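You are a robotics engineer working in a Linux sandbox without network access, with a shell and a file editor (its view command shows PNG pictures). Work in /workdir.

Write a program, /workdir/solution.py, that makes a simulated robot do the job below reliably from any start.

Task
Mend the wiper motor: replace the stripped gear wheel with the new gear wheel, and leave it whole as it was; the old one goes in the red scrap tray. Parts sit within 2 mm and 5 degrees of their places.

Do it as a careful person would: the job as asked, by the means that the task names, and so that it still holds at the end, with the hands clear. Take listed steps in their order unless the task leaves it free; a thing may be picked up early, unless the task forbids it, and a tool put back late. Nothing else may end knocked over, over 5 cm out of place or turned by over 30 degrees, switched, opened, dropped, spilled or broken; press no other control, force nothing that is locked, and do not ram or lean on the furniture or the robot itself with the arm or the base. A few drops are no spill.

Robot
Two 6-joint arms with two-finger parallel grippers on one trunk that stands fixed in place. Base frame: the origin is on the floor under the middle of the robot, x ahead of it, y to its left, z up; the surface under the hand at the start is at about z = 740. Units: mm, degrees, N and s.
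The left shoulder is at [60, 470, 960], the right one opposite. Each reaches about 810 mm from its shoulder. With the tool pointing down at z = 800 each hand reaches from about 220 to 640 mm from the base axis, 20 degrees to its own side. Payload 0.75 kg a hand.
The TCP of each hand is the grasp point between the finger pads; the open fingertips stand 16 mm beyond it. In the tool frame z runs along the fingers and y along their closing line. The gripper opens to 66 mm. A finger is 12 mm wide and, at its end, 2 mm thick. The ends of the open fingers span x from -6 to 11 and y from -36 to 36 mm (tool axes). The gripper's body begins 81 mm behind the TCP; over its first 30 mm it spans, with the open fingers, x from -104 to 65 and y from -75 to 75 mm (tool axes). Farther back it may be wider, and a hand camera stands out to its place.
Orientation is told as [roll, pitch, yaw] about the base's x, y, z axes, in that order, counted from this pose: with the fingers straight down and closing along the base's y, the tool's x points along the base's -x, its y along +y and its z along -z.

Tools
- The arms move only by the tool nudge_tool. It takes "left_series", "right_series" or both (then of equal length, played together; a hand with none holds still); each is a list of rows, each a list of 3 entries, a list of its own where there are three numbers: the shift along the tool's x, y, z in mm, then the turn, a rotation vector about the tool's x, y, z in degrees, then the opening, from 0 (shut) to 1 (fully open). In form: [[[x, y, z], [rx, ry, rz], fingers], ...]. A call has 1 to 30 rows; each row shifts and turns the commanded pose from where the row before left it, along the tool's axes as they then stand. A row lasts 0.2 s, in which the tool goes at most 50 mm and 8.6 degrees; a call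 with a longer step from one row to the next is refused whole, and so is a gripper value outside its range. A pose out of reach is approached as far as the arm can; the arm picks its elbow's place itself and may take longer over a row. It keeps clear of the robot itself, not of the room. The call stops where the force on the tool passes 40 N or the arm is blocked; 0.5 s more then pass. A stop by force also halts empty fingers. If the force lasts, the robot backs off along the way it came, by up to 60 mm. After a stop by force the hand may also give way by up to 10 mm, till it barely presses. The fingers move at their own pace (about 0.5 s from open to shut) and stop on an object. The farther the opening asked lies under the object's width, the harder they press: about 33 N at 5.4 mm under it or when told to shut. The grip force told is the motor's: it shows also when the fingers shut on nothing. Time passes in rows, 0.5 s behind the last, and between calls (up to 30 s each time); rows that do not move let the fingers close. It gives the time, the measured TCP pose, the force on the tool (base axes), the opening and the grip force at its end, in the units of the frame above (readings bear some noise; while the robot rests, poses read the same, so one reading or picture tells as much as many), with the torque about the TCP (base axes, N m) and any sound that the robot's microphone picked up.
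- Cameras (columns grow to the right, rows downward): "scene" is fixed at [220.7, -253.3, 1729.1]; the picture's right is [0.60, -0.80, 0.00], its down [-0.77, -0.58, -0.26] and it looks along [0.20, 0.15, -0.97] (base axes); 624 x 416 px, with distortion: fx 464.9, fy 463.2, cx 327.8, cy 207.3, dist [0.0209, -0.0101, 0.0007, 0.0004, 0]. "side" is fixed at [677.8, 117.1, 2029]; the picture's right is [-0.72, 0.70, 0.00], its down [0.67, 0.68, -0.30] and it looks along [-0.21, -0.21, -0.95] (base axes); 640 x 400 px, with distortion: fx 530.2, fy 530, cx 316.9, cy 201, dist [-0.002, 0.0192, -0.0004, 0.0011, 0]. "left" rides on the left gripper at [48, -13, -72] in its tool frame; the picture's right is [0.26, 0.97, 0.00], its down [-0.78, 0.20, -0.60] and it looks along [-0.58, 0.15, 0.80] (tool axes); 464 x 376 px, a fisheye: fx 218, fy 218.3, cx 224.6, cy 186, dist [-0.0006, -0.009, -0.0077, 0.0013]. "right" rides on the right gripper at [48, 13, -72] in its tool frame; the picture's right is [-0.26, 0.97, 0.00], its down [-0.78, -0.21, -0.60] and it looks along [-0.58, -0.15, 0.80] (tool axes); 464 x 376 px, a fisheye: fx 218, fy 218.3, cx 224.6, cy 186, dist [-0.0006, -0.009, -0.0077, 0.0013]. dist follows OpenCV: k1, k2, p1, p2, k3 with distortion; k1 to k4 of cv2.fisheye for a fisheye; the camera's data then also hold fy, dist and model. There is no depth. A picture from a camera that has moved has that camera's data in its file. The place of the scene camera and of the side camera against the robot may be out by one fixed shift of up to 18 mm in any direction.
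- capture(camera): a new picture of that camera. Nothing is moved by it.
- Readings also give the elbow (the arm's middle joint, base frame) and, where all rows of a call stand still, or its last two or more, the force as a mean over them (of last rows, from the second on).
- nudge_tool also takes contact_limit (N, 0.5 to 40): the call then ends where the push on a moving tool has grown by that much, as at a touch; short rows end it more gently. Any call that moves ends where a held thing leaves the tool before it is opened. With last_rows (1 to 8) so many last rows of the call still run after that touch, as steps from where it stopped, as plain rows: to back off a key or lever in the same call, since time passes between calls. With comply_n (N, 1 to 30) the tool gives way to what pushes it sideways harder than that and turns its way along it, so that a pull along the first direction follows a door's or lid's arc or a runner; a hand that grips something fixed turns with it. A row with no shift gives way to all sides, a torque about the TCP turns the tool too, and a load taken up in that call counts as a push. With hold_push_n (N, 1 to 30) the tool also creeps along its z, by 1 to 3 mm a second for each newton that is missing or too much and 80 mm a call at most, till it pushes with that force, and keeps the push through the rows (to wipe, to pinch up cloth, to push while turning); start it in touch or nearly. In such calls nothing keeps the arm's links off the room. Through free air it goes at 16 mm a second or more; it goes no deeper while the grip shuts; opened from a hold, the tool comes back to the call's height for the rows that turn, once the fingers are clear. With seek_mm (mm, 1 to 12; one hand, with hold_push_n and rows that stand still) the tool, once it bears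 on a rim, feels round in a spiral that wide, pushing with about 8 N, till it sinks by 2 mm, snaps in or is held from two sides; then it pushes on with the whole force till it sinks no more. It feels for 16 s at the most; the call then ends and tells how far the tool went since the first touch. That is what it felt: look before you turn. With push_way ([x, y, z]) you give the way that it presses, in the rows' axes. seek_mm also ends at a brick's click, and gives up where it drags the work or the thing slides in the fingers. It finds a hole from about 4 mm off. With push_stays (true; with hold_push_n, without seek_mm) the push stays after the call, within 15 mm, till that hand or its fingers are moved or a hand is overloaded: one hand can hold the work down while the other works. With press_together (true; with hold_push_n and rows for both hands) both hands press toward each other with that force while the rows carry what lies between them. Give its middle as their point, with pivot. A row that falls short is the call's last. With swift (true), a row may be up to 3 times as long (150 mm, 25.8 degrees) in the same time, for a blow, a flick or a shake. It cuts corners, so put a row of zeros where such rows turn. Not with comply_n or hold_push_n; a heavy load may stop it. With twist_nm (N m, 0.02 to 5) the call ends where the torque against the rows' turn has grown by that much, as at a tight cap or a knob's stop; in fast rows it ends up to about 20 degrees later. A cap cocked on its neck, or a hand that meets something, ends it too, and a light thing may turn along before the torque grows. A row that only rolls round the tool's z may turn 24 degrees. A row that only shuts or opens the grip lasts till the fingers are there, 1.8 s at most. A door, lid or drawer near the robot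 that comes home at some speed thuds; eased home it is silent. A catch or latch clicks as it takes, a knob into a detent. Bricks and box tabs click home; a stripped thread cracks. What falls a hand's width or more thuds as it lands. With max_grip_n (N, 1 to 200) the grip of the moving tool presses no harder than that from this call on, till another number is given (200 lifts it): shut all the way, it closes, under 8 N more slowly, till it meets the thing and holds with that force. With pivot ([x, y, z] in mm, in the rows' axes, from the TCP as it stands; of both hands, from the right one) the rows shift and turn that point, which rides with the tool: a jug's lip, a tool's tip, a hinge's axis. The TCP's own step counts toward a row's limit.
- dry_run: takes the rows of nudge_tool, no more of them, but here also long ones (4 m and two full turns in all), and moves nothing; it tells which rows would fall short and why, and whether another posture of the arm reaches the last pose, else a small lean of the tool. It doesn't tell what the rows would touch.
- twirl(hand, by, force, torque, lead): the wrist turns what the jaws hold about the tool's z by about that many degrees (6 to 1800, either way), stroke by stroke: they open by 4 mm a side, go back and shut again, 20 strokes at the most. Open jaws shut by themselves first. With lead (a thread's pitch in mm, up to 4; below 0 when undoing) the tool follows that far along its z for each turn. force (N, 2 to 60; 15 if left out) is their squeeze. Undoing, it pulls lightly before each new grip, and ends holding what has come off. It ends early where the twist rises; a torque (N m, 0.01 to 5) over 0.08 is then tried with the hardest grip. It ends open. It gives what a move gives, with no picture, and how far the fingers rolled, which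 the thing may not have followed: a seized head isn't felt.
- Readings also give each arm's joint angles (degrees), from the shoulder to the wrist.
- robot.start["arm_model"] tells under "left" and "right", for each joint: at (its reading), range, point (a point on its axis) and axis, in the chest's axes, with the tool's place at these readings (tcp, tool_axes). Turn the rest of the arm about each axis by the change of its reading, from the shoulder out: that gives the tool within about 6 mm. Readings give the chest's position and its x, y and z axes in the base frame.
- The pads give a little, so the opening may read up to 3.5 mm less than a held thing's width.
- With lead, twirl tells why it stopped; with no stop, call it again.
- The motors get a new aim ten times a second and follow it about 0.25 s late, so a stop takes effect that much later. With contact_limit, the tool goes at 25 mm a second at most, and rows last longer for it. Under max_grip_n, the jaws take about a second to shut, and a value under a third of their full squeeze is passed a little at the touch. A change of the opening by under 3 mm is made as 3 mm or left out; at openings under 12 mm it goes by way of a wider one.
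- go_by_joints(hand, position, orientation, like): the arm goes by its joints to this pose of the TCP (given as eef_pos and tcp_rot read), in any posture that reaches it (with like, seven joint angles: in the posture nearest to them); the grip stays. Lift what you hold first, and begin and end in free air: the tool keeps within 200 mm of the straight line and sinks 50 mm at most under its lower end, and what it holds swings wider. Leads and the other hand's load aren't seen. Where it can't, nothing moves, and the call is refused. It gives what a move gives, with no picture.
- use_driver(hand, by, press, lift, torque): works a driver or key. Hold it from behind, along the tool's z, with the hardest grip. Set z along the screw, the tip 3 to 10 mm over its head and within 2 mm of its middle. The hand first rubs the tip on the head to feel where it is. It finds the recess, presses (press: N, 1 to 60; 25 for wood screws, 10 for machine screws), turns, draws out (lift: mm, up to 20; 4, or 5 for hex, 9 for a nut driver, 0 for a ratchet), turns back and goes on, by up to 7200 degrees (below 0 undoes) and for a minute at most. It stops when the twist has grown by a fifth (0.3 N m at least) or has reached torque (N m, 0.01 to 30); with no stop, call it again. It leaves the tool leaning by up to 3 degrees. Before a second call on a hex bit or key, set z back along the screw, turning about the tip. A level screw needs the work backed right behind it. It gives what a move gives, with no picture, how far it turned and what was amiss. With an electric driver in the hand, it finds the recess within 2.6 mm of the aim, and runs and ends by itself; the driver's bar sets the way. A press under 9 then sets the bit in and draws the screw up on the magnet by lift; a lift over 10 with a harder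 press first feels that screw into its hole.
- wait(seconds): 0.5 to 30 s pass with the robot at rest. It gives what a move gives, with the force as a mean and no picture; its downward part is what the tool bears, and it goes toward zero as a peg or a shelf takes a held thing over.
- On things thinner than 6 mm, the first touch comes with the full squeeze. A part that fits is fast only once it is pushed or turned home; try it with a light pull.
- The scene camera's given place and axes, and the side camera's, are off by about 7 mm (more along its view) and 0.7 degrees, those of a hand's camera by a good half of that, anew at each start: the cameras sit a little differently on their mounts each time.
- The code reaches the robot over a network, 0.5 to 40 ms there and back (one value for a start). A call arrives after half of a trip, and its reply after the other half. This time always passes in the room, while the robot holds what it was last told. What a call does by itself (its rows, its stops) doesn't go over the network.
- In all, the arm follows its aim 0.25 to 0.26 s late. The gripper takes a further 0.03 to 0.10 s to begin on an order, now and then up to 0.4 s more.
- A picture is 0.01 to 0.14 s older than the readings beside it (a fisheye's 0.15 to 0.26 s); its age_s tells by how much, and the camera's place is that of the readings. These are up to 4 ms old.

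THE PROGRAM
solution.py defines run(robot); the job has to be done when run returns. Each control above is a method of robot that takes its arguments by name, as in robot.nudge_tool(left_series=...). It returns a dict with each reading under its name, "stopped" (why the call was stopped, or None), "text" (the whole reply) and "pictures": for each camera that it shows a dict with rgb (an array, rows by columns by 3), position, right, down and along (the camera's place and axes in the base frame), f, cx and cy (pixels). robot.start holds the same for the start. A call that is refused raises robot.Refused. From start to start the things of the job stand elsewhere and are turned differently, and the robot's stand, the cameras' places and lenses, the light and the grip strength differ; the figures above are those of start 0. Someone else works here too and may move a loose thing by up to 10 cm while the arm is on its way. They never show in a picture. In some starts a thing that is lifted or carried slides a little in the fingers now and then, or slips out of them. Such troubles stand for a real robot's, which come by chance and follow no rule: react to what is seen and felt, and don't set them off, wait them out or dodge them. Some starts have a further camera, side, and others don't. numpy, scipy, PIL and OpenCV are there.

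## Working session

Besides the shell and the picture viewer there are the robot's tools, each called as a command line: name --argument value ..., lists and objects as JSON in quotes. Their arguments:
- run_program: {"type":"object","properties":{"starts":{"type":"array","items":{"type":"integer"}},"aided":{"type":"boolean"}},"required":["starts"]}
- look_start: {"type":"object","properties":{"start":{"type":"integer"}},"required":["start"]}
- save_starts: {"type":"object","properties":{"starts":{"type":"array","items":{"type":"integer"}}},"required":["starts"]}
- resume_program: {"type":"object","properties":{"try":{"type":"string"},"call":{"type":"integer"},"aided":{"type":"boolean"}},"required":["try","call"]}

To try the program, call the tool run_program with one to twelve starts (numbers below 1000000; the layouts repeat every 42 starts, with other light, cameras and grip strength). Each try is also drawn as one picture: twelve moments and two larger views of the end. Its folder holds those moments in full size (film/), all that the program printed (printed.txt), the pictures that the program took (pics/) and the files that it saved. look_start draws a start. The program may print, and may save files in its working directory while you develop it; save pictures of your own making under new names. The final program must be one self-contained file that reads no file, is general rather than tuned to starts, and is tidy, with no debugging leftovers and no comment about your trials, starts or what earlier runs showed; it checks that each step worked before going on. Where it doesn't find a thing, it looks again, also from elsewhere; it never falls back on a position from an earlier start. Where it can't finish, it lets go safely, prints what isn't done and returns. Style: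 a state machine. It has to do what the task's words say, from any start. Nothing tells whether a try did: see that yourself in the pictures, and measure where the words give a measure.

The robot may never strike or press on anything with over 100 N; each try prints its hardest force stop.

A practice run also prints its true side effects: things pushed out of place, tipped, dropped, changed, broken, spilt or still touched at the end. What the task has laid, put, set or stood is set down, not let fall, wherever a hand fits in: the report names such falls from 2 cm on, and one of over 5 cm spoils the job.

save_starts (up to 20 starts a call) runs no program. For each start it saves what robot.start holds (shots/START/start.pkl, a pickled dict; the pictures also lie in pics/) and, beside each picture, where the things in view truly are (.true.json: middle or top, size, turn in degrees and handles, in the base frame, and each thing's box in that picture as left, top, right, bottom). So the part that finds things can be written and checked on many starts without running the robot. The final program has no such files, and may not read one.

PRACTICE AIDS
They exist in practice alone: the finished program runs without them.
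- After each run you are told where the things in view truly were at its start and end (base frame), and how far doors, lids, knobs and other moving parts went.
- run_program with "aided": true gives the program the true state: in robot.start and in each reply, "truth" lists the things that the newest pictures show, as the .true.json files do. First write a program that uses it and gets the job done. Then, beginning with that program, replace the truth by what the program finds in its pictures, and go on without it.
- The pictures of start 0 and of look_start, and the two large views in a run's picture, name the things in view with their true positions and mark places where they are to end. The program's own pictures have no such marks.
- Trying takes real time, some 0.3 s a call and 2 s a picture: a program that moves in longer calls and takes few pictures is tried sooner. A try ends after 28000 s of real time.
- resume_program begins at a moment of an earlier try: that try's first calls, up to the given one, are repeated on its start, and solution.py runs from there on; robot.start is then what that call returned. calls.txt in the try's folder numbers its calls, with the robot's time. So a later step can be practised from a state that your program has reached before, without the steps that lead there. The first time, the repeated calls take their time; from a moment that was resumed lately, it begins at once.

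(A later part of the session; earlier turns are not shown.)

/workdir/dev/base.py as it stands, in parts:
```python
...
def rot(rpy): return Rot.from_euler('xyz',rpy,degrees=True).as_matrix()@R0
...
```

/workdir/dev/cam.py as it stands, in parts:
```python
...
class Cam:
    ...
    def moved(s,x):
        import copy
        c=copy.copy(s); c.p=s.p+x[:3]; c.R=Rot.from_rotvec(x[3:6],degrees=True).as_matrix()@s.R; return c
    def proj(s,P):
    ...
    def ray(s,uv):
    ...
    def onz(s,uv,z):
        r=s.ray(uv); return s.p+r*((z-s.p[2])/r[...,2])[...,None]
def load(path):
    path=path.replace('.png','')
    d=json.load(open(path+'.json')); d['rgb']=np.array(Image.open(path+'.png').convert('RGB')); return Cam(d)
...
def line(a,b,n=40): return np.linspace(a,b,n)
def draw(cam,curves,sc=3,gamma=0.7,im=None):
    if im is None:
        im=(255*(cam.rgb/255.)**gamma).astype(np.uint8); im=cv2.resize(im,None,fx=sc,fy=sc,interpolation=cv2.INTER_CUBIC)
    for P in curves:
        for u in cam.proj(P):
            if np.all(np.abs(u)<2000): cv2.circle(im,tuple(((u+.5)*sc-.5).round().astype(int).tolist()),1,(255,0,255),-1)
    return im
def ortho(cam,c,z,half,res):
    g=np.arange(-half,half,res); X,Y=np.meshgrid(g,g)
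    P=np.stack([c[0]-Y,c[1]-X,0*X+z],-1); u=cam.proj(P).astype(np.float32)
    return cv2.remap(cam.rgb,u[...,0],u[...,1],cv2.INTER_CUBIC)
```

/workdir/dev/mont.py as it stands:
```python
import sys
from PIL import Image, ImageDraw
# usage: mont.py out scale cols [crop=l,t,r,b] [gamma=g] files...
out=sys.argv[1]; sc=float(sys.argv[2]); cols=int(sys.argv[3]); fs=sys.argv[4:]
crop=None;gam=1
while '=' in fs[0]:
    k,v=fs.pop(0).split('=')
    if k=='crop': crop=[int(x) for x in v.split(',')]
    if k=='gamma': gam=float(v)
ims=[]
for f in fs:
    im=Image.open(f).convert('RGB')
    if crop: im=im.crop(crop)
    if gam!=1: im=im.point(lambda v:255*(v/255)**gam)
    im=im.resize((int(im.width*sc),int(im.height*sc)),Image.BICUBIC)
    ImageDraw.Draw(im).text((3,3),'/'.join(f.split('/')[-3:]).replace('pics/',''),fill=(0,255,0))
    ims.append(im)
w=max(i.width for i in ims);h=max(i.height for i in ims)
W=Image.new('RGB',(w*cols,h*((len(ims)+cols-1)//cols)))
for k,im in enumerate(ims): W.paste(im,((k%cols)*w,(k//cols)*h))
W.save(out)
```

View /workdir/dev/a.png

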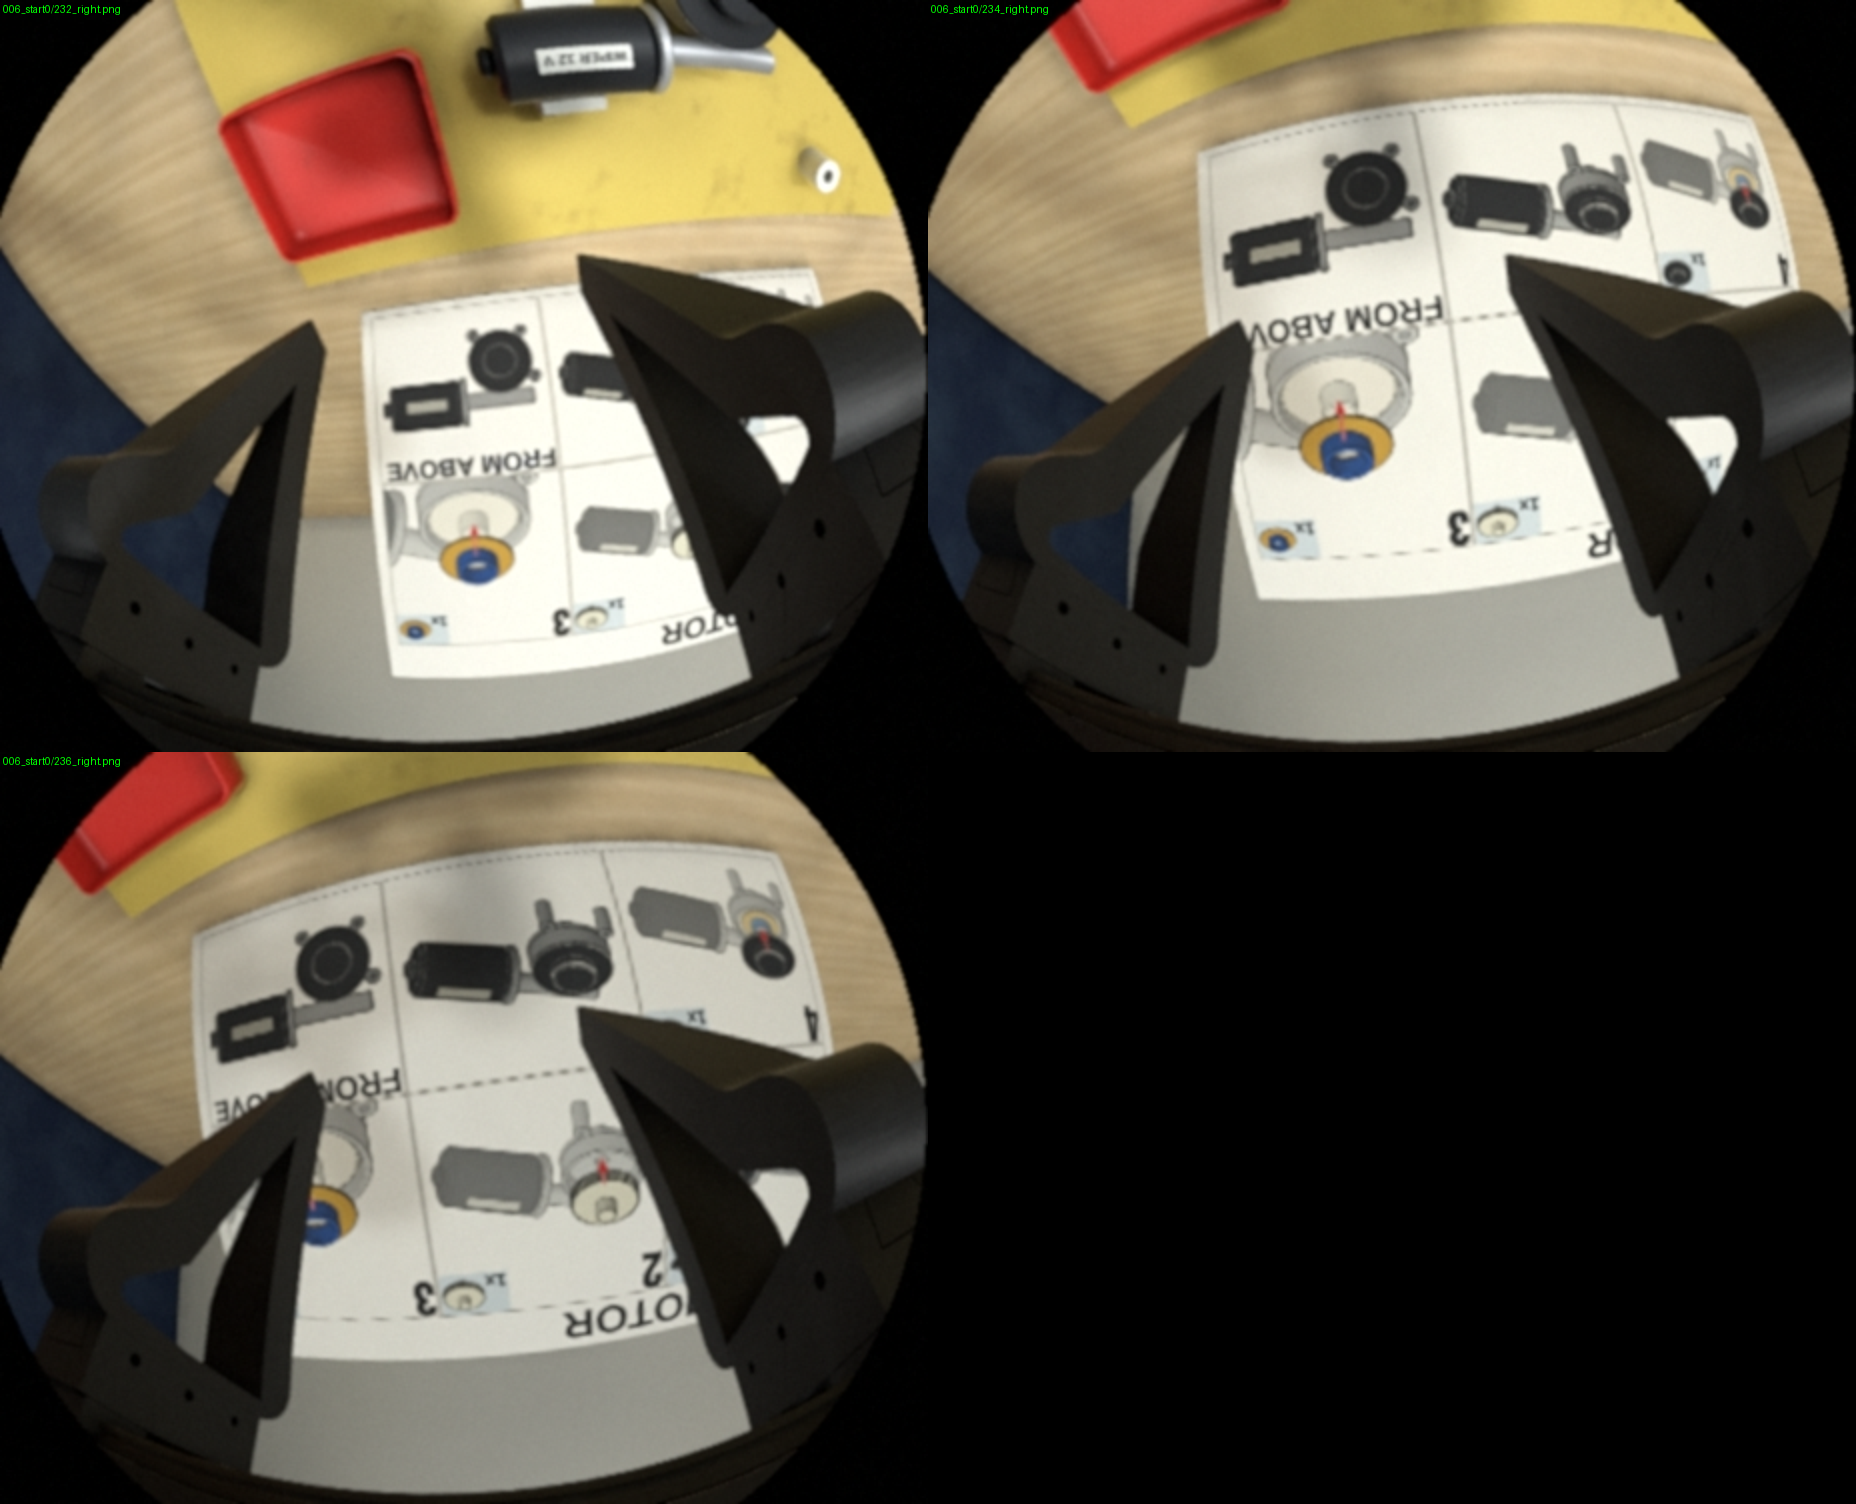

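```bash
cd /workdir; cat > dev/t3.py <<'E'
import sys; sys.path.insert(0,'dev')
from cam import *
from scipy.optimize import least_squares
np.set_printoptions(suppress=True,linewidth=200,precision=2)
# colour statistics of board and table in the hand camera over the saved starts
import os,pickle
for s in sorted(int(x) for x in os.listdir('shots'))[:60:2]:
    c=load(f'shots/{s}/pics/000_right')
    T={t['name']:t for k in ('scene','right','left','side') for t in json.load(open(f'shots/{s}/pics/000_{k}.true.json'))['things']}
    b=np.array(T['yellow work board']['centre'])
    def col(P):
        u=c.proj(P).round().astype(int); u=u[(u[:,0]>0)&(u[:,0]<463)&(u[:,1]>0)&(u[:,1]<375)]
        return np.median(c.rgb[u[:,1],u[:,0]],0)
    y=col(line([b[0]-60,b[1]-200,752],[b[0]-90,b[1]+150,752])); w=col(line([b[0],b[1]-350,740],[b[0]+150,b[1]-400,740]))
    f=np.median(c.rgb[190:215,120:140].reshape(-1,3),0)
    print(s,'yellow',y,'wood',w,'finger',f, 'f',c.f,c.c,c.k,c.rgb.shape)
E
python3 dev/t3.py
```

```text
0 yellow [206.5 183.   96.5] wood [185.5 163.  123.5] finger [49. 46. 39.] f [218.  218.3] [224.6 186. ] [-0.   -0.01 -0.01  0.  ] (376, 464, 3)
2 yellow [254.  250.5 153. ] wood [218. 195. 148.] finger [56. 52. 45.] f [218.  218.3] [224.6 186. ] [-0.   -0.01 -0.01  0.  ] (376, 464, 3)
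4 yellow [186.5 164.5  92.5] wood [147.5 127.5  97. ] finger [36. 32. 27.] f [218.  218.3] [224.6 186. ] [-0.   -0.01 -0.01  0.  ] (376, 464, 3)
6 yellow [254.  241.  121.5] wood [248.  203.5 144. ] finger [68. 59. 46.] f [218.  218.3] [224.6 186. ] [-0.   -0.01 -0.01  0.  ] (376, 464, 3)
8 yellow [254.5 234.5 127. ] wood [230. 191. 138.] finger [51. 42. 30.] f [218.  218.3] [224.6 186. ] [-0.   -0.01 -0.01  0.  ] (376, 464, 3)
10 yellow [255. 255. 178.] wood [250.5 222.5 175.5] finger [62. 59. 54.] f [218.  218.3] [224.6 186. ] [-0.   -0.01 -0.01  0.  ] (376, 464, 3)
12 yellow [227.  208.5 118. ] wood [151.  134.  102.5] finger [44. 42. 37.] f [218.  218.3] [224.6 186. ] [-0.   -0.01 -0.01  0.  ] (376, 464, 3)
14 yellow [224.  203.5 114. ] wood [192. 168. 127.] finger [44. 40. 33.] f [218.  218.3] [224.6 186. ] [-0.   -0.01 -0.01  0.  ] (376, 464, 3)
16 yellow [225.5 212.  124. ] wood [186.  161.  122.5] finger [42.5 41.  39. ] f [218.  218.3] [224.6 186. ] [-0.   -0.01 -0.01  0.  ] (376, 464, 3)
18 yellow [242.  219.  120.5] wood [203.5 179.  135. ] finger [52. 48. 39.] f [218.  218.3] [224.6 186. ] [-0.   -0.01 -0.01  0.  ] (376, 464, 3)
20 yellow [233.5 212.5 123.5] wood [196. 169. 133.] finger [48. 45. 39.] f [218.  218.3] [224.6 186. ] [-0.   -0.01 -0.01  0.  ] (376, 464, 3)
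22 yellow [206.5 177.5  96. ] wood [172.5 146.5 107. ] finger [44. 38. 31.] f [218.  218.3] [224.6 186. ] [-0.   -0.01 -0.01  0.  ] (376, 464, 3)
24 yellow [228.  206.5 119. ] wood [155. 140. 108.] finger [43. 41. 37.] f [218.  218.3] [224.6 186. ] [-0.   -0.01 -0.01  0.  ] (376, 464, 3)
26 yellow [219.  199.5 120.5] wood [187.  166.  128.5] finger [39.5 40.  39. ] f [218.  218.3] [224.6 186. ] [-0.   -0.01 -0.01  0.  ] (376, 464, 3)
28 yellow [226.  193.5 103. ] wood [160.  135.5 100.5] finger [38. 33. 26.] f [218.  218.3] [224.6 186. ] [-0.   -0.01 -0.01  0.  ] (376, 464, 3)
30 yellow [230.5 211.5 114. ] wood [185.5 167.  125.5] finger [40.  36.  29.5] f [218.  218.3] [224.6 186. ] [-0.   -0.01 -0.01  0.  ] (376, 464, 3)
32 yellow [205.  183.5 106. ] wood [175.5 153.  117.5] finger [35. 32. 27.] f [218.  218.3] [224.6 186. ] [-0.   -0.01 -0.01  0.  ] (376, 464, 3)
34 yellow [231.5 194.  103.5] wood [180.  146.  108.5] finger [52. 43. 33.] f [218.  218.3] [224.6 186. ] [-0.   -0.01 -0.01  0.  ] (376, 464, 3)
36 yellow [0. 0. 0.] wood [149.  128.   94.5] finger [36. 32. 28.] f [218.  218.3] [224.6 186. ] [-0.   -0.01 -0.01  0.  ] (376, 464, 3)
38 yellow [208.5 179.   96. ] wood [164.  139.  105.5] finger [38. 33. 25.] f [218.  218.3] [224.6 186. ] [-0.   -0.01 -0.01  0.  ] (376, 464, 3)
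40 yellow [252.5 238.5 146. ] wood [230.5 204.  158. ] finger [56. 51. 44.] f [218.  218.3] [224.6 186. ] [-0.   -0.01 -0.01  0.  ] (376, 464, 3)
42 yellow [202. 178.  97.] wood [182. 157. 120.] finger [45. 41. 37.] f [218.  218.3] [224.6 186. ] [-0.   -0.01 -0.01  0.  ] (376, 464, 3)
44 yellow [195.5 172.   97.5] wood [171.  149.  114.5] finger [43. 38. 31.] f [218.  218.3] [224.6 186. ] [-0.   -0.01 -0.01  0.  ] (376, 464, 3)
52 yellow [0.5 0.  0.5] wood [179.  157.5 126. ] finger [53. 49. 44.] f [218.  218.3] [224.6 186. ] [-0.   -0.01 -0.01  0.  ] (376, 464, 3)
93 yellow [1.5 1.  1.5] wood [147.5 136.5 104. ] finger [41.  38.5 32. ] f [218.  218.3] [224.6 186. ] [-0.   -0.01 -0.01  0.  ] (376, 464, 3)
135 yellow [235.5 209.  120.5] wood [199.5 170.  130. ] finger [44. 39. 35.] f [218.  218.3] [224.6 186. ] [-0.   -0.01 -0.01  0.  ] (376, 464, 3)
177 yellow [1. 1. 1.] wood [128.  111.5  84. ] finger [35. 32. 27.] f [218.  218.3] [224.6 186. ] [-0.   -0.01 -0.01  0.  ] (376, 464, 3)
1000 yellow [231. 212. 120.] wood [45.  41.5 33. ] finger [40. 37. 30.] f [218.  218.3] [224.6 186. ] [-0.   -0.01 -0.01  0.  ] (376, 464, 3)
3000 yellow [214.5 194.5 107. ] wood [177.5 159.  124. ] finger [41. 39. 33.] f [218.  218.3] [224.6 186. ] [-0.   -0.01 -0.01  0.  ] (376, 464, 3)
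60001 yellow [254.5 234.  130. ] wood [225.  192.5 148. ] finger [54. 48. 39.] f [218.  218.3] [224.6 186. ] [-0.   -0.01 -0.01  0.  ] (376, 464, 3)
```

```bash
cd /workdir; python3 dev/mont.py dev/a.png 6 2 gamma=0.6 crop=115,110,275,230 shots/2/pics/000_right.png runs/005_start0/pics/009_right.png; python3 dev/mont.py dev/b.png 6 2 gamma=0.6 crop=260,100,420,220 shots/2/pics/000_right.png runs/005_start0/pics/005_right.png; python3 -c "
from PIL import Image
a=Image.open('dev/a.png');b=Image.open('dev/b.png');W=Image.new('RGB',(a.width,a.height*2));W.paste(a,(0,0));W.paste(b,(0,a.height));W.save('dev/a.png')"
cat > dev/t4.py <<'E'
import sys; sys.path.insert(0,'dev')
from cam import *; from base import *
import os
np.set_printoptions(suppress=True,linewidth=200,precision=4)
for h in ('right','left'):
  A=[];B=[]
  for s in sorted(int(x) for x in os.listdir('shots')):
    d=pickle.load(open(f'shots/{s}/start.pkl','rb')); c=Cam(d['pictures'][h])
    R=rot(d[h+'_tcp_rot']); p=np.array(d[h+'_eef_pos'])
    A.append(R.T@(c.p-p)); B.append(R.T@c.R)
  print(np.mean(A,0),np.std(A,0)); print(np.mean(B,0).T,np.std(B,0).max())
E
python3 dev/t4.py
```

```text
[ 48.2651  12.866  -72.0412] [0.5424 0.5606 0.2399]
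[[-0.256   0.9667  0.0001]
 [-0.7757 -0.2053 -0.5968]
 [-0.5769 -0.1528  0.8024]] 0.0010771844205022872
[ 48.4747 -12.8161 -72.1377] [0.8982 0.819  0.2324]
[[ 0.256   0.9667  0.0001]
 [-0.7756  0.2054 -0.5968]
 [-0.5769  0.1527  0.8024]] 0.0010266404979226427
```

View /workdir/dev/a.png

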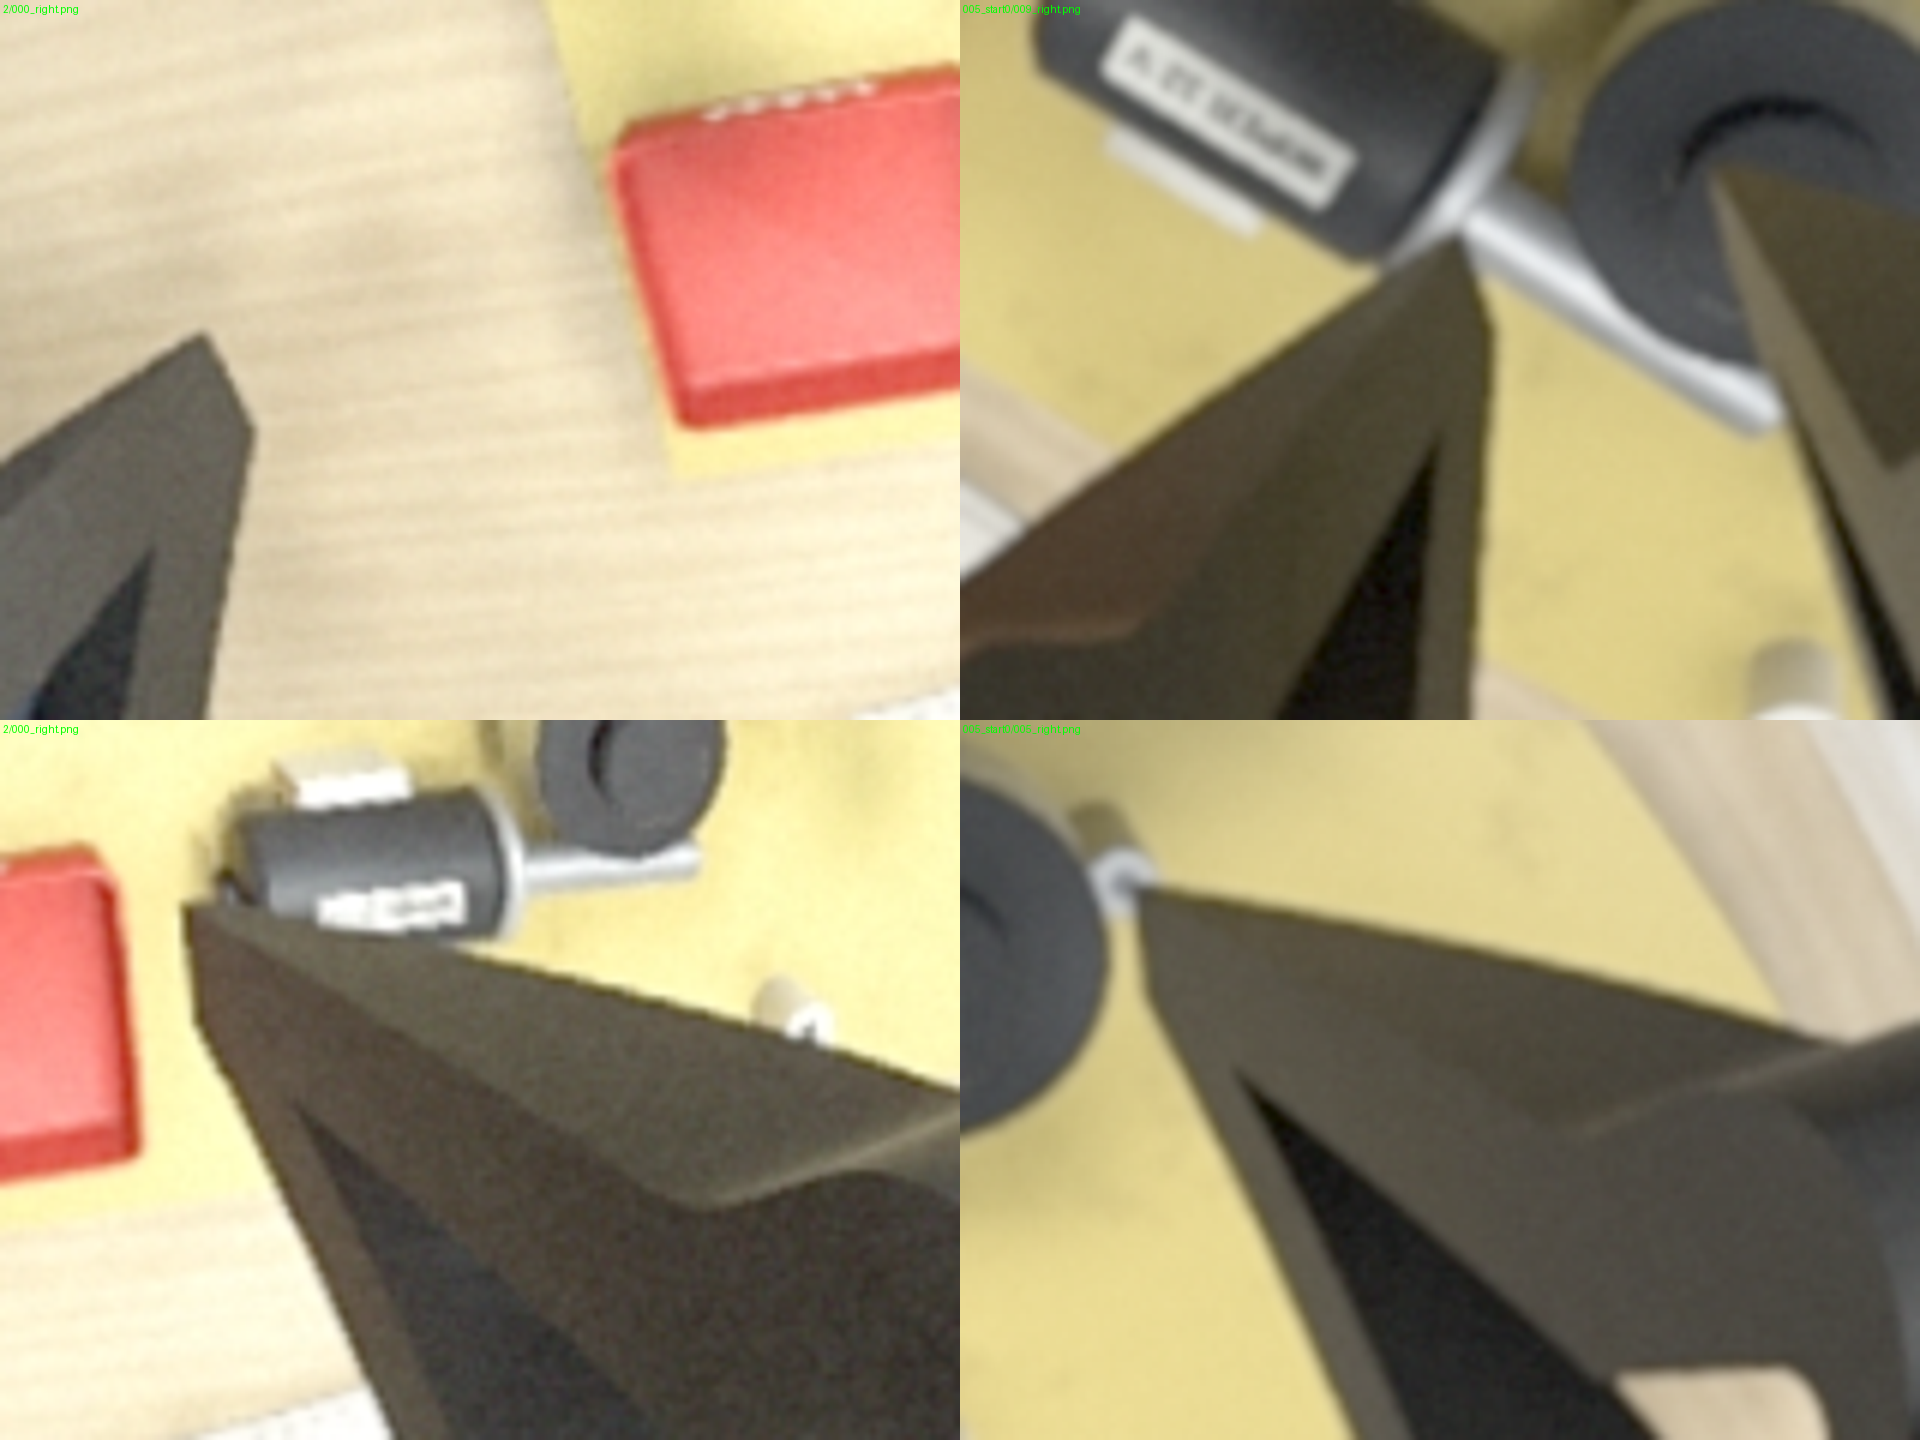

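```bash
cd /workdir; cat > dev/edge.py <<'E'
import numpy as np, cv2
def prep(cam):
    if not hasattr(cam,'sm'): cam.sm=cv2.GaussianBlur(cam.rgb.astype(np.float32),(0,0),0.6)
    return cam.sm
def measure(cam,uv,n,reach,test,minstep=12):
    """offset along n of the best edge passing test(inside,outside)"""
    im=prep(cam); s=np.arange(-reach-3,reach+3.01,0.5); t=np.stack([-n[:,1],n[:,0]],1)
    prof=0
    for k in (-1,0,1):
        p=(uv[:,None]+n[:,None]*s[None,:,None]+k*t[:,None]).astype(np.float32)
        prof=prof+cv2.remap(im,p[...,0],p[...,1],cv2.INTER_LINEAR,borderValue=(np.nan,)*3)/3
    a=prof[:,4:-8]; b=prof[:,8:-4]   # -1, +1 px
    step=np.linalg.norm(a-b,axis=2); ss=s[6:-6]
    ins=prof[:,1:-11]; out=prof[:,11:-1]
    peak=np.zeros_like(step,bool); peak[:,1:-1]=(step[:,1:-1]>=step[:,:-2])&(step[:,1:-1]>step[:,2:])
    with np.errstate(invalid='ignore'):
        sc=np.where(peak&test(ins,out)&(step>minstep),step*np.exp(-0.5*(ss/reach)**2),0)
    i=sc.argmax(1); r=np.arange(len(i)); ok=sc[r,i]>0; i=np.clip(i,1,len(ss)-2)
    l,c,h=step[r,i-1],step[r,i],step[r,i+1]
    with np.errstate(all='ignore'): d=ss[i]+0.25*(l-h)/(l-2*c+h)
    return np.where(ok,d,0),ok
def lum(c): return c.mean(-1)
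E
cat > dev/fing.py <<'E'
import sys; sys.path.insert(0,'dev')
from cam import *; from base import *; from edge import *
from scipy.optimize import least_squares
import os
np.set_printoptions(suppress=True,linewidth=200,precision=2)
def toolcam(d,h):
    c=Cam(d); s=1 if h=='right' else -1
    c.p=np.array([48.3,12.85*s,-72.1]); R=np.array([[-0.256*s,0.9667,0],[-0.7757,-0.2053*s,-0.5968],[-0.5769,-0.1528*s,0.8024]]).T
    U,_,V=np.linalg.svd(R); c.R=U@V; return c
views=[]
S=sorted(int(x) for x in os.listdir('shots'))[:42]
for i,s in enumerate(S):
    d=pickle.load(open(f'shots/{s}/start.pkl','rb')); views.append((toolcam(d['pictures']['right'],'right'),65.9,i))
for n,g in (('005',65.9),('007',39.9),('009',19.9),('016',56.1),('034',36.5)):
    c=load(f'runs/005_start0/pics/{n}_right'); views.append((toolcam(c.d,'right'),g,0))
def segs(m,gap):
    x1,x0,zt,xb,wb,xf,wf,w0,zt0=m
    out=[]
    for s in (-1,1):
        Y=lambda w:s*(gap/2+w)
        A=np.array([x1,Y(w0),zt]);B=np.array([x0,Y(w0),zt0]);C=np.array([xb,Y(wb),-45]);F=np.array([xf,Y(wf),-15]);A2=np.array([x1,Y(w0+2),zt])
        out+=[(A,B,s,5,.2),(B,C,s,14,.06),(F,A2,s,12,.08)]
    return out
def pts(m,gap):
    P=[];T=[]
    for a,b,s,n,e in segs(m,gap):
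        P.append(a+(b-a)*np.linspace(e,1-e,n)[:,None]); T.append(np.tile(s*(b-a)/np.linalg.norm(b-a),(n,1)))
    return np.vstack(P),np.vstack(T)
if __name__=='__main__':
  c=views[42][0]
  for uv,y in (((155.5,161),-33),((162,175),-33),((143,325),-36),((290,128),33),((291,145),33),((355,300),36)):
    r=c.ray(np.array(uv)); print(uv,c.p+r*(y-c.p[1])/r[1])
  m=np.array([6,-5,16,-18,3,22,12,0,16.]); X=np.zeros((42,6))
  def test(i,o): return (lum(i)<0.6*lum(o))&(lum(i)<90)
  for it,reach in enumerate([14,10,6,3,2,2]):
    obs=[]
    for c,g,i in views:
        P,T=pts(m,g); cc=c.moved(X[i]); u=cc.proj(P); t=cc.proj(P+0.1*T)-u; t/=np.linalg.norm(t,axis=1,keepdims=True); n=np.stack([-t[:,1],t[:,0]],1)
        d,ok=measure(c,u,n,reach,test); obs.append((u+n*d[:,None],n,ok))
    def res(v):
        mm=v[:9];XX=v[9:].reshape(-1,6); r=[]
        for (c,g,i),(u,n,ok) in zip(views,obs):
            e=((c.moved(XX[i]).proj(pts(mm,g)[0])-u)*n).sum(1)*ok; e=np.sign(e)*np.sqrt(2*np.log1p((e/(reach/6))**2))*(reach/6)/0.3
            r.append(e)
        return np.concatenate(r+[(XX/[2.3,2.3,2.3,.25,.25,.25]).ravel()*2,(mm-[6,-5,16,-18,3,22,12,0,16])/[5,5,1,10,5,10,10,1,1]])
    from scipy.sparse import lil_matrix
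    N=len(obs[0][2]); Sp=lil_matrix((N*len(views)+252+9,261),dtype=int); Sp[:N*len(views),:9]=1
    for k,(c,g,i) in enumerate(views): Sp[k*N:(k+1)*N,9+6*i:15+6*i]=1
    for k in range(252): Sp[N*len(views)+k,9+k]=1
    for k in range(9): Sp[N*len(views)+252+k,k]=1
    r=least_squares(res,np.r_[m,X.ravel()],jac_sparsity=Sp,max_nfev=25,x_scale='jac'); m=r.x[:9];X=r.x[9:].reshape(-1,6)
    print(it,m,np.mean([o[2].mean() for o in obs]),np.sqrt(np.mean(r.fun[:N*len(views)]**2))*0.3/1.41,X.mean(0),X.std(0),X[0])
  print(X[:12]); pickle.dump((m,X),open('dev/fing.pkl','wb'))
  Image.fromarray(np.vstack([np.hstack([draw(views[k][0].moved(X[views[k][2]]),[pts(m,views[k][1])[0]],2) for k in kk]) for kk in ((2,5),(43,44))])).save('dev/a.png')
E
python3 dev/fing.py
```

```text
(155.5, 161) [  7.25 -33.    17.5 ]
(162, 175) [ -1.1  -33.    17.19]
(143, 325) [-20.17 -36.   -50.93]
(290, 128) [ 6.39 33.   20.26]
(291, 145) [-3.92 33.   22.78]
(355, 300) [-17.58  36.   -51.84]
0 [  6.61  -3.53  23.35 -22.79   6.02  18.31  37.19   1.37  18.69] 0.8682223747426218 1.3383138646476629 [ 0.01  0.78  1.13 -0.22 -0.01  0.63] [3.04 2.38 4.56 0.62 0.52 1.53] [ 2.54  0.51 -0.96 -0.39 -0.08 -0.14]
1 [  8.44  -0.97  17.36 -24.96   6.93  14.4    2.13   0.12  17.63] 0.7230610844200414 0.6477306063943624 [-0.01  0.02  0.38 -0.04  0.   -0.07] [2.99 2.73 3.46 0.26 0.15 0.54] [ 2.12  0.82 -2.64  0.06 -0.   -0.27]
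2 [  8.83  -1.24  16.92 -23.65   6.38  19.82  -1.95   0.23  16.94] 0.7834591626630061 0.47599705203231757 [-0.01  0.15 -0.14 -0.05 -0.    0.07] [2.85 2.75 3.48 0.24 0.13 0.23] [ 2.    0.74 -3.62 -0.1  -0.12 -0.16]
3 [  8.68  -0.95  16.53 -24.21   6.62  18.62   1.65   0.03  16.55] 0.8483184625943723 0.2506961303468179 [-0.    0.1   0.05  0.   -0.    0.  ] [2.78 2.67 3.48 0.25 0.15 0.18] [ 1.78  1.17 -3.41  0.06  0.05  0.04]
4 [  8.67  -1.01  16.42 -23.93   6.52  17.01   7.74   0.05  16.47] 0.7776252573781745 0.1245647558808448 [-0.    0.08 -0.05  0.01 -0.   -0.02] [2.85 2.7  3.43 0.21 0.12 0.17] [ 1.85  1.07 -3.52  0.02  0.02 -0.01]
5 [  8.65  -1.07  16.55 -23.8    6.46  15.68  13.04   0.09  16.59] 0.8157172271791353 0.11346262403723482 [-0.01  0.11 -0.04  0.   -0.    0.01] [2.91 2.69 3.43 0.2  0.11 0.19] [ 1.87  1.11 -3.46  0.01 -0.    0.04]
[[ 1.87  1.11 -3.46  0.01 -0.    0.04]
 [ 3.26 -2.64  0.45  0.37  0.01  0.16]
 [ 0.43  1.54  2.81 -0.3   0.05  0.14]
 [-1.36 -3.27  2.21  0.06 -0.08  0.05]
 [-2.17 -1.02  1.02  0.16 -0.19 -0.12]
 [-3.29  3.11  0.88  0.01 -0.01 -0.02]
 [ 4.54  1.93 -6.21 -0.02 -0.2   0.1 ]
 [-3.49  0.56  3.03  0.01 -0.12  0.12]
 [-2.9   0.24  3.03 -0.3  -0.02  0.28]
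 [-5.85  0.56  2.24 -0.47  0.19  0.57]
 [ 1.41 -5.34 -3.85 -0.08 -0.01 -0.  ]
 [ 2.92 -0.47 -6.18  0.33 -0.05 -0.18]]
```

View /workdir/dev/a.png

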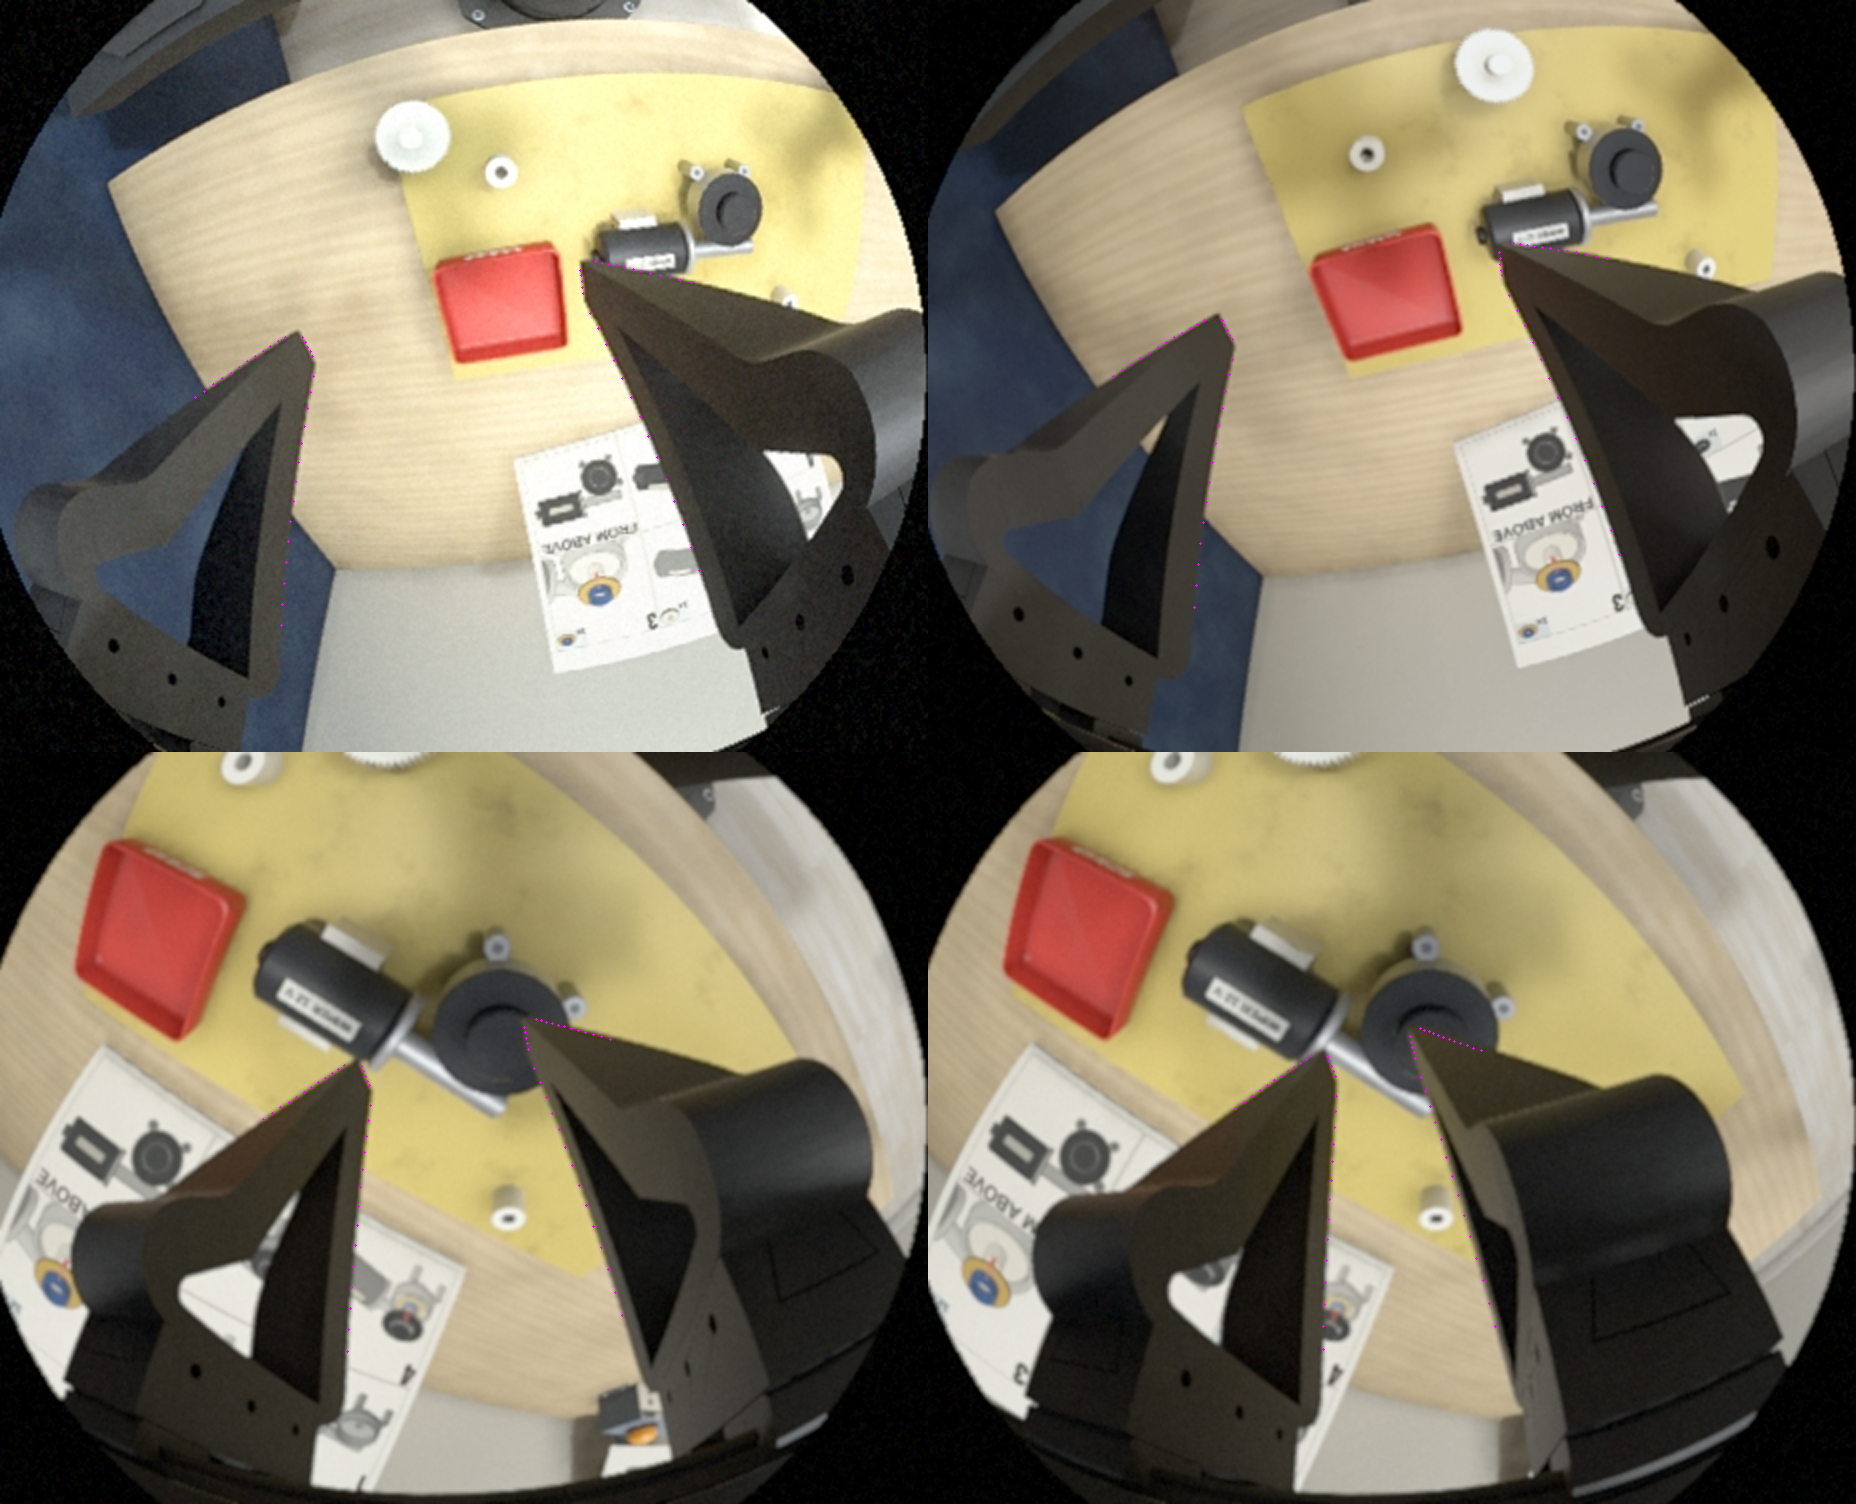

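```bash
cd /workdir; cat > dev/stat.py <<'E'
import sys; sys.path.insert(0,'dev')
from cam import *; from base import *; from edge import *
from scipy.optimize import least_squares
np.set_printoptions(suppress=True,linewidth=200,precision=2)
def yel(c): return (c[...,1]-c[...,2])/(c[...,1]+c[...,2]+10)
def poly(B,step):
    P=[];T=[]
    for a,b in zip(B,np.roll(B,-1,0)):
        L=np.linalg.norm(b-a); n=max(2,int(L/step)); P.append(a+(b-a)*((np.arange(n)+.5)/n)[:,None]); T.append(np.tile((b-a)/L,(n,1)))
    return np.vstack(P),np.vstack(T)
def circ(c,r,n):
    a=np.linspace(0,2*np.pi,n,endpoint=False); return np.array(c,float)+r*np.stack([np.cos(a),np.sin(a),0*a],-1),np.stack([-np.sin(a),np.cos(a),0*a],-1)
def board_test(i,o): return (yel(i)-yel(o)>0.05)&(lum(i)>70)&(lum(o)>50)&((2*i[...,1]-i[...,0]-i[...,2])/(i.sum(-1)+1)>0.075)&(o[...,1]>0.6*o[...,0])
def dark_test(i,o): return (lum(i)<0.65*lum(o))&(lum(i)<100)
def observe(cam,P,T,reach,test,ms=10):
    u=cam.proj(P); t=cam.proj(P+0.1*T)-u; t/=np.linalg.norm(t,axis=1,keepdims=True); n=np.stack([-t[:,1],t[:,0]],1)
    d,ok=measure(cam,u,n,reach,test,ms); ok&=np.linalg.norm(u-cam.c,axis=1)<228
    return u+n*d[:,None],n,ok
def fitpose(cam,feats,reaches=(25,16,10,6,3,2),x0=None):
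    prep(cam); x=np.zeros(6) if x0 is None else x0
    for reach in reaches:
        c=cam.moved(x); obs=[observe(c,P,T,reach,t) for P,T,t in feats]
        P=np.vstack([f[0][o[2]] for f,o in zip(feats,obs)]); u=np.vstack([o[0][o[2]] for o in obs]); n=np.vstack([o[1][o[2]] for o in obs])
        r=least_squares(lambda x:np.r_[((cam.moved(x).proj(P)-u)*n).sum(1),x/[30,30,30,10,10,10]],x,loss='cauchy',f_scale=reach/5); x=r.x
    return x,len(P),np.median(abs(r.fun))
def boardf(o): return (*poly(np.array([[-125,-294,752],[175,-294,752],[175,256,752],[-125,256,752.]])+[o[0],o[1],0],8),board_test)
if __name__=='__main__':
    ims=[];o=np.array([427,-41,0])
    for f in ['004_start0/pics/010_right','004_start0/pics/012_right','004_start0/pics/017_right','005_start0/pics/005_right','005_start0/pics/034_right','005_start0/pics/038_left']:
        c=load('runs/'+f); F=[boardf(o)]
        if '03' not in f[-9:]: F.append((*circ(o+[0,0,803],35,60),dark_test))
        x,n,e=fitpose(c,F); print(f,x,n,e); c=c.moved(x)
        ims.append(draw(c,[g[0] for g in F],2))
        if '012' in f:
            Image.fromarray(np.hstack([ortho(c,o+[20,-40,0],z,120,0.25) for z in (782,806)])).save('dev/b.png')
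        if '010' in f:
            print(c.onz(np.array([[132,26.5],[253.7,234.5]]),782)-o)
    Image.fromarray(np.vstack([np.hstack(ims[i:i+2]) for i in (0,4)])).save('dev/a.png')
E
mv dev/stat.py dev/statm.py; python3 dev/statm.py
```

```text
004_start0/pics/010_right [-1.83  0.42  2.81 -2.38 -2.    1.05] 167 0.13267102372906683
[[ -50.43 -202.    782.  ]
 [ 121.48  107.98  782.  ]]
004_start0/pics/012_right [-2.58 -0.88  1.5  -2.25 -2.02  1.25] 157 0.1590063203412
004_start0/pics/017_right [-1.78 -0.28 -1.61 -1.96 -2.43  2.15] 127 0.22570940752440072
005_start0/pics/005_right [-1.04  2.54  3.62 -2.55 -1.74  0.92] 167 0.13777837704494156
005_start0/pics/034_right [ 1.27 -3.28  2.82 -2.07 -2.33 -0.44] 84 0.07170407077759537
005_start0/pics/038_left [ 1.16  9.7  -2.89  1.93 -0.21 -1.42] 106 0.08606436462416575
```

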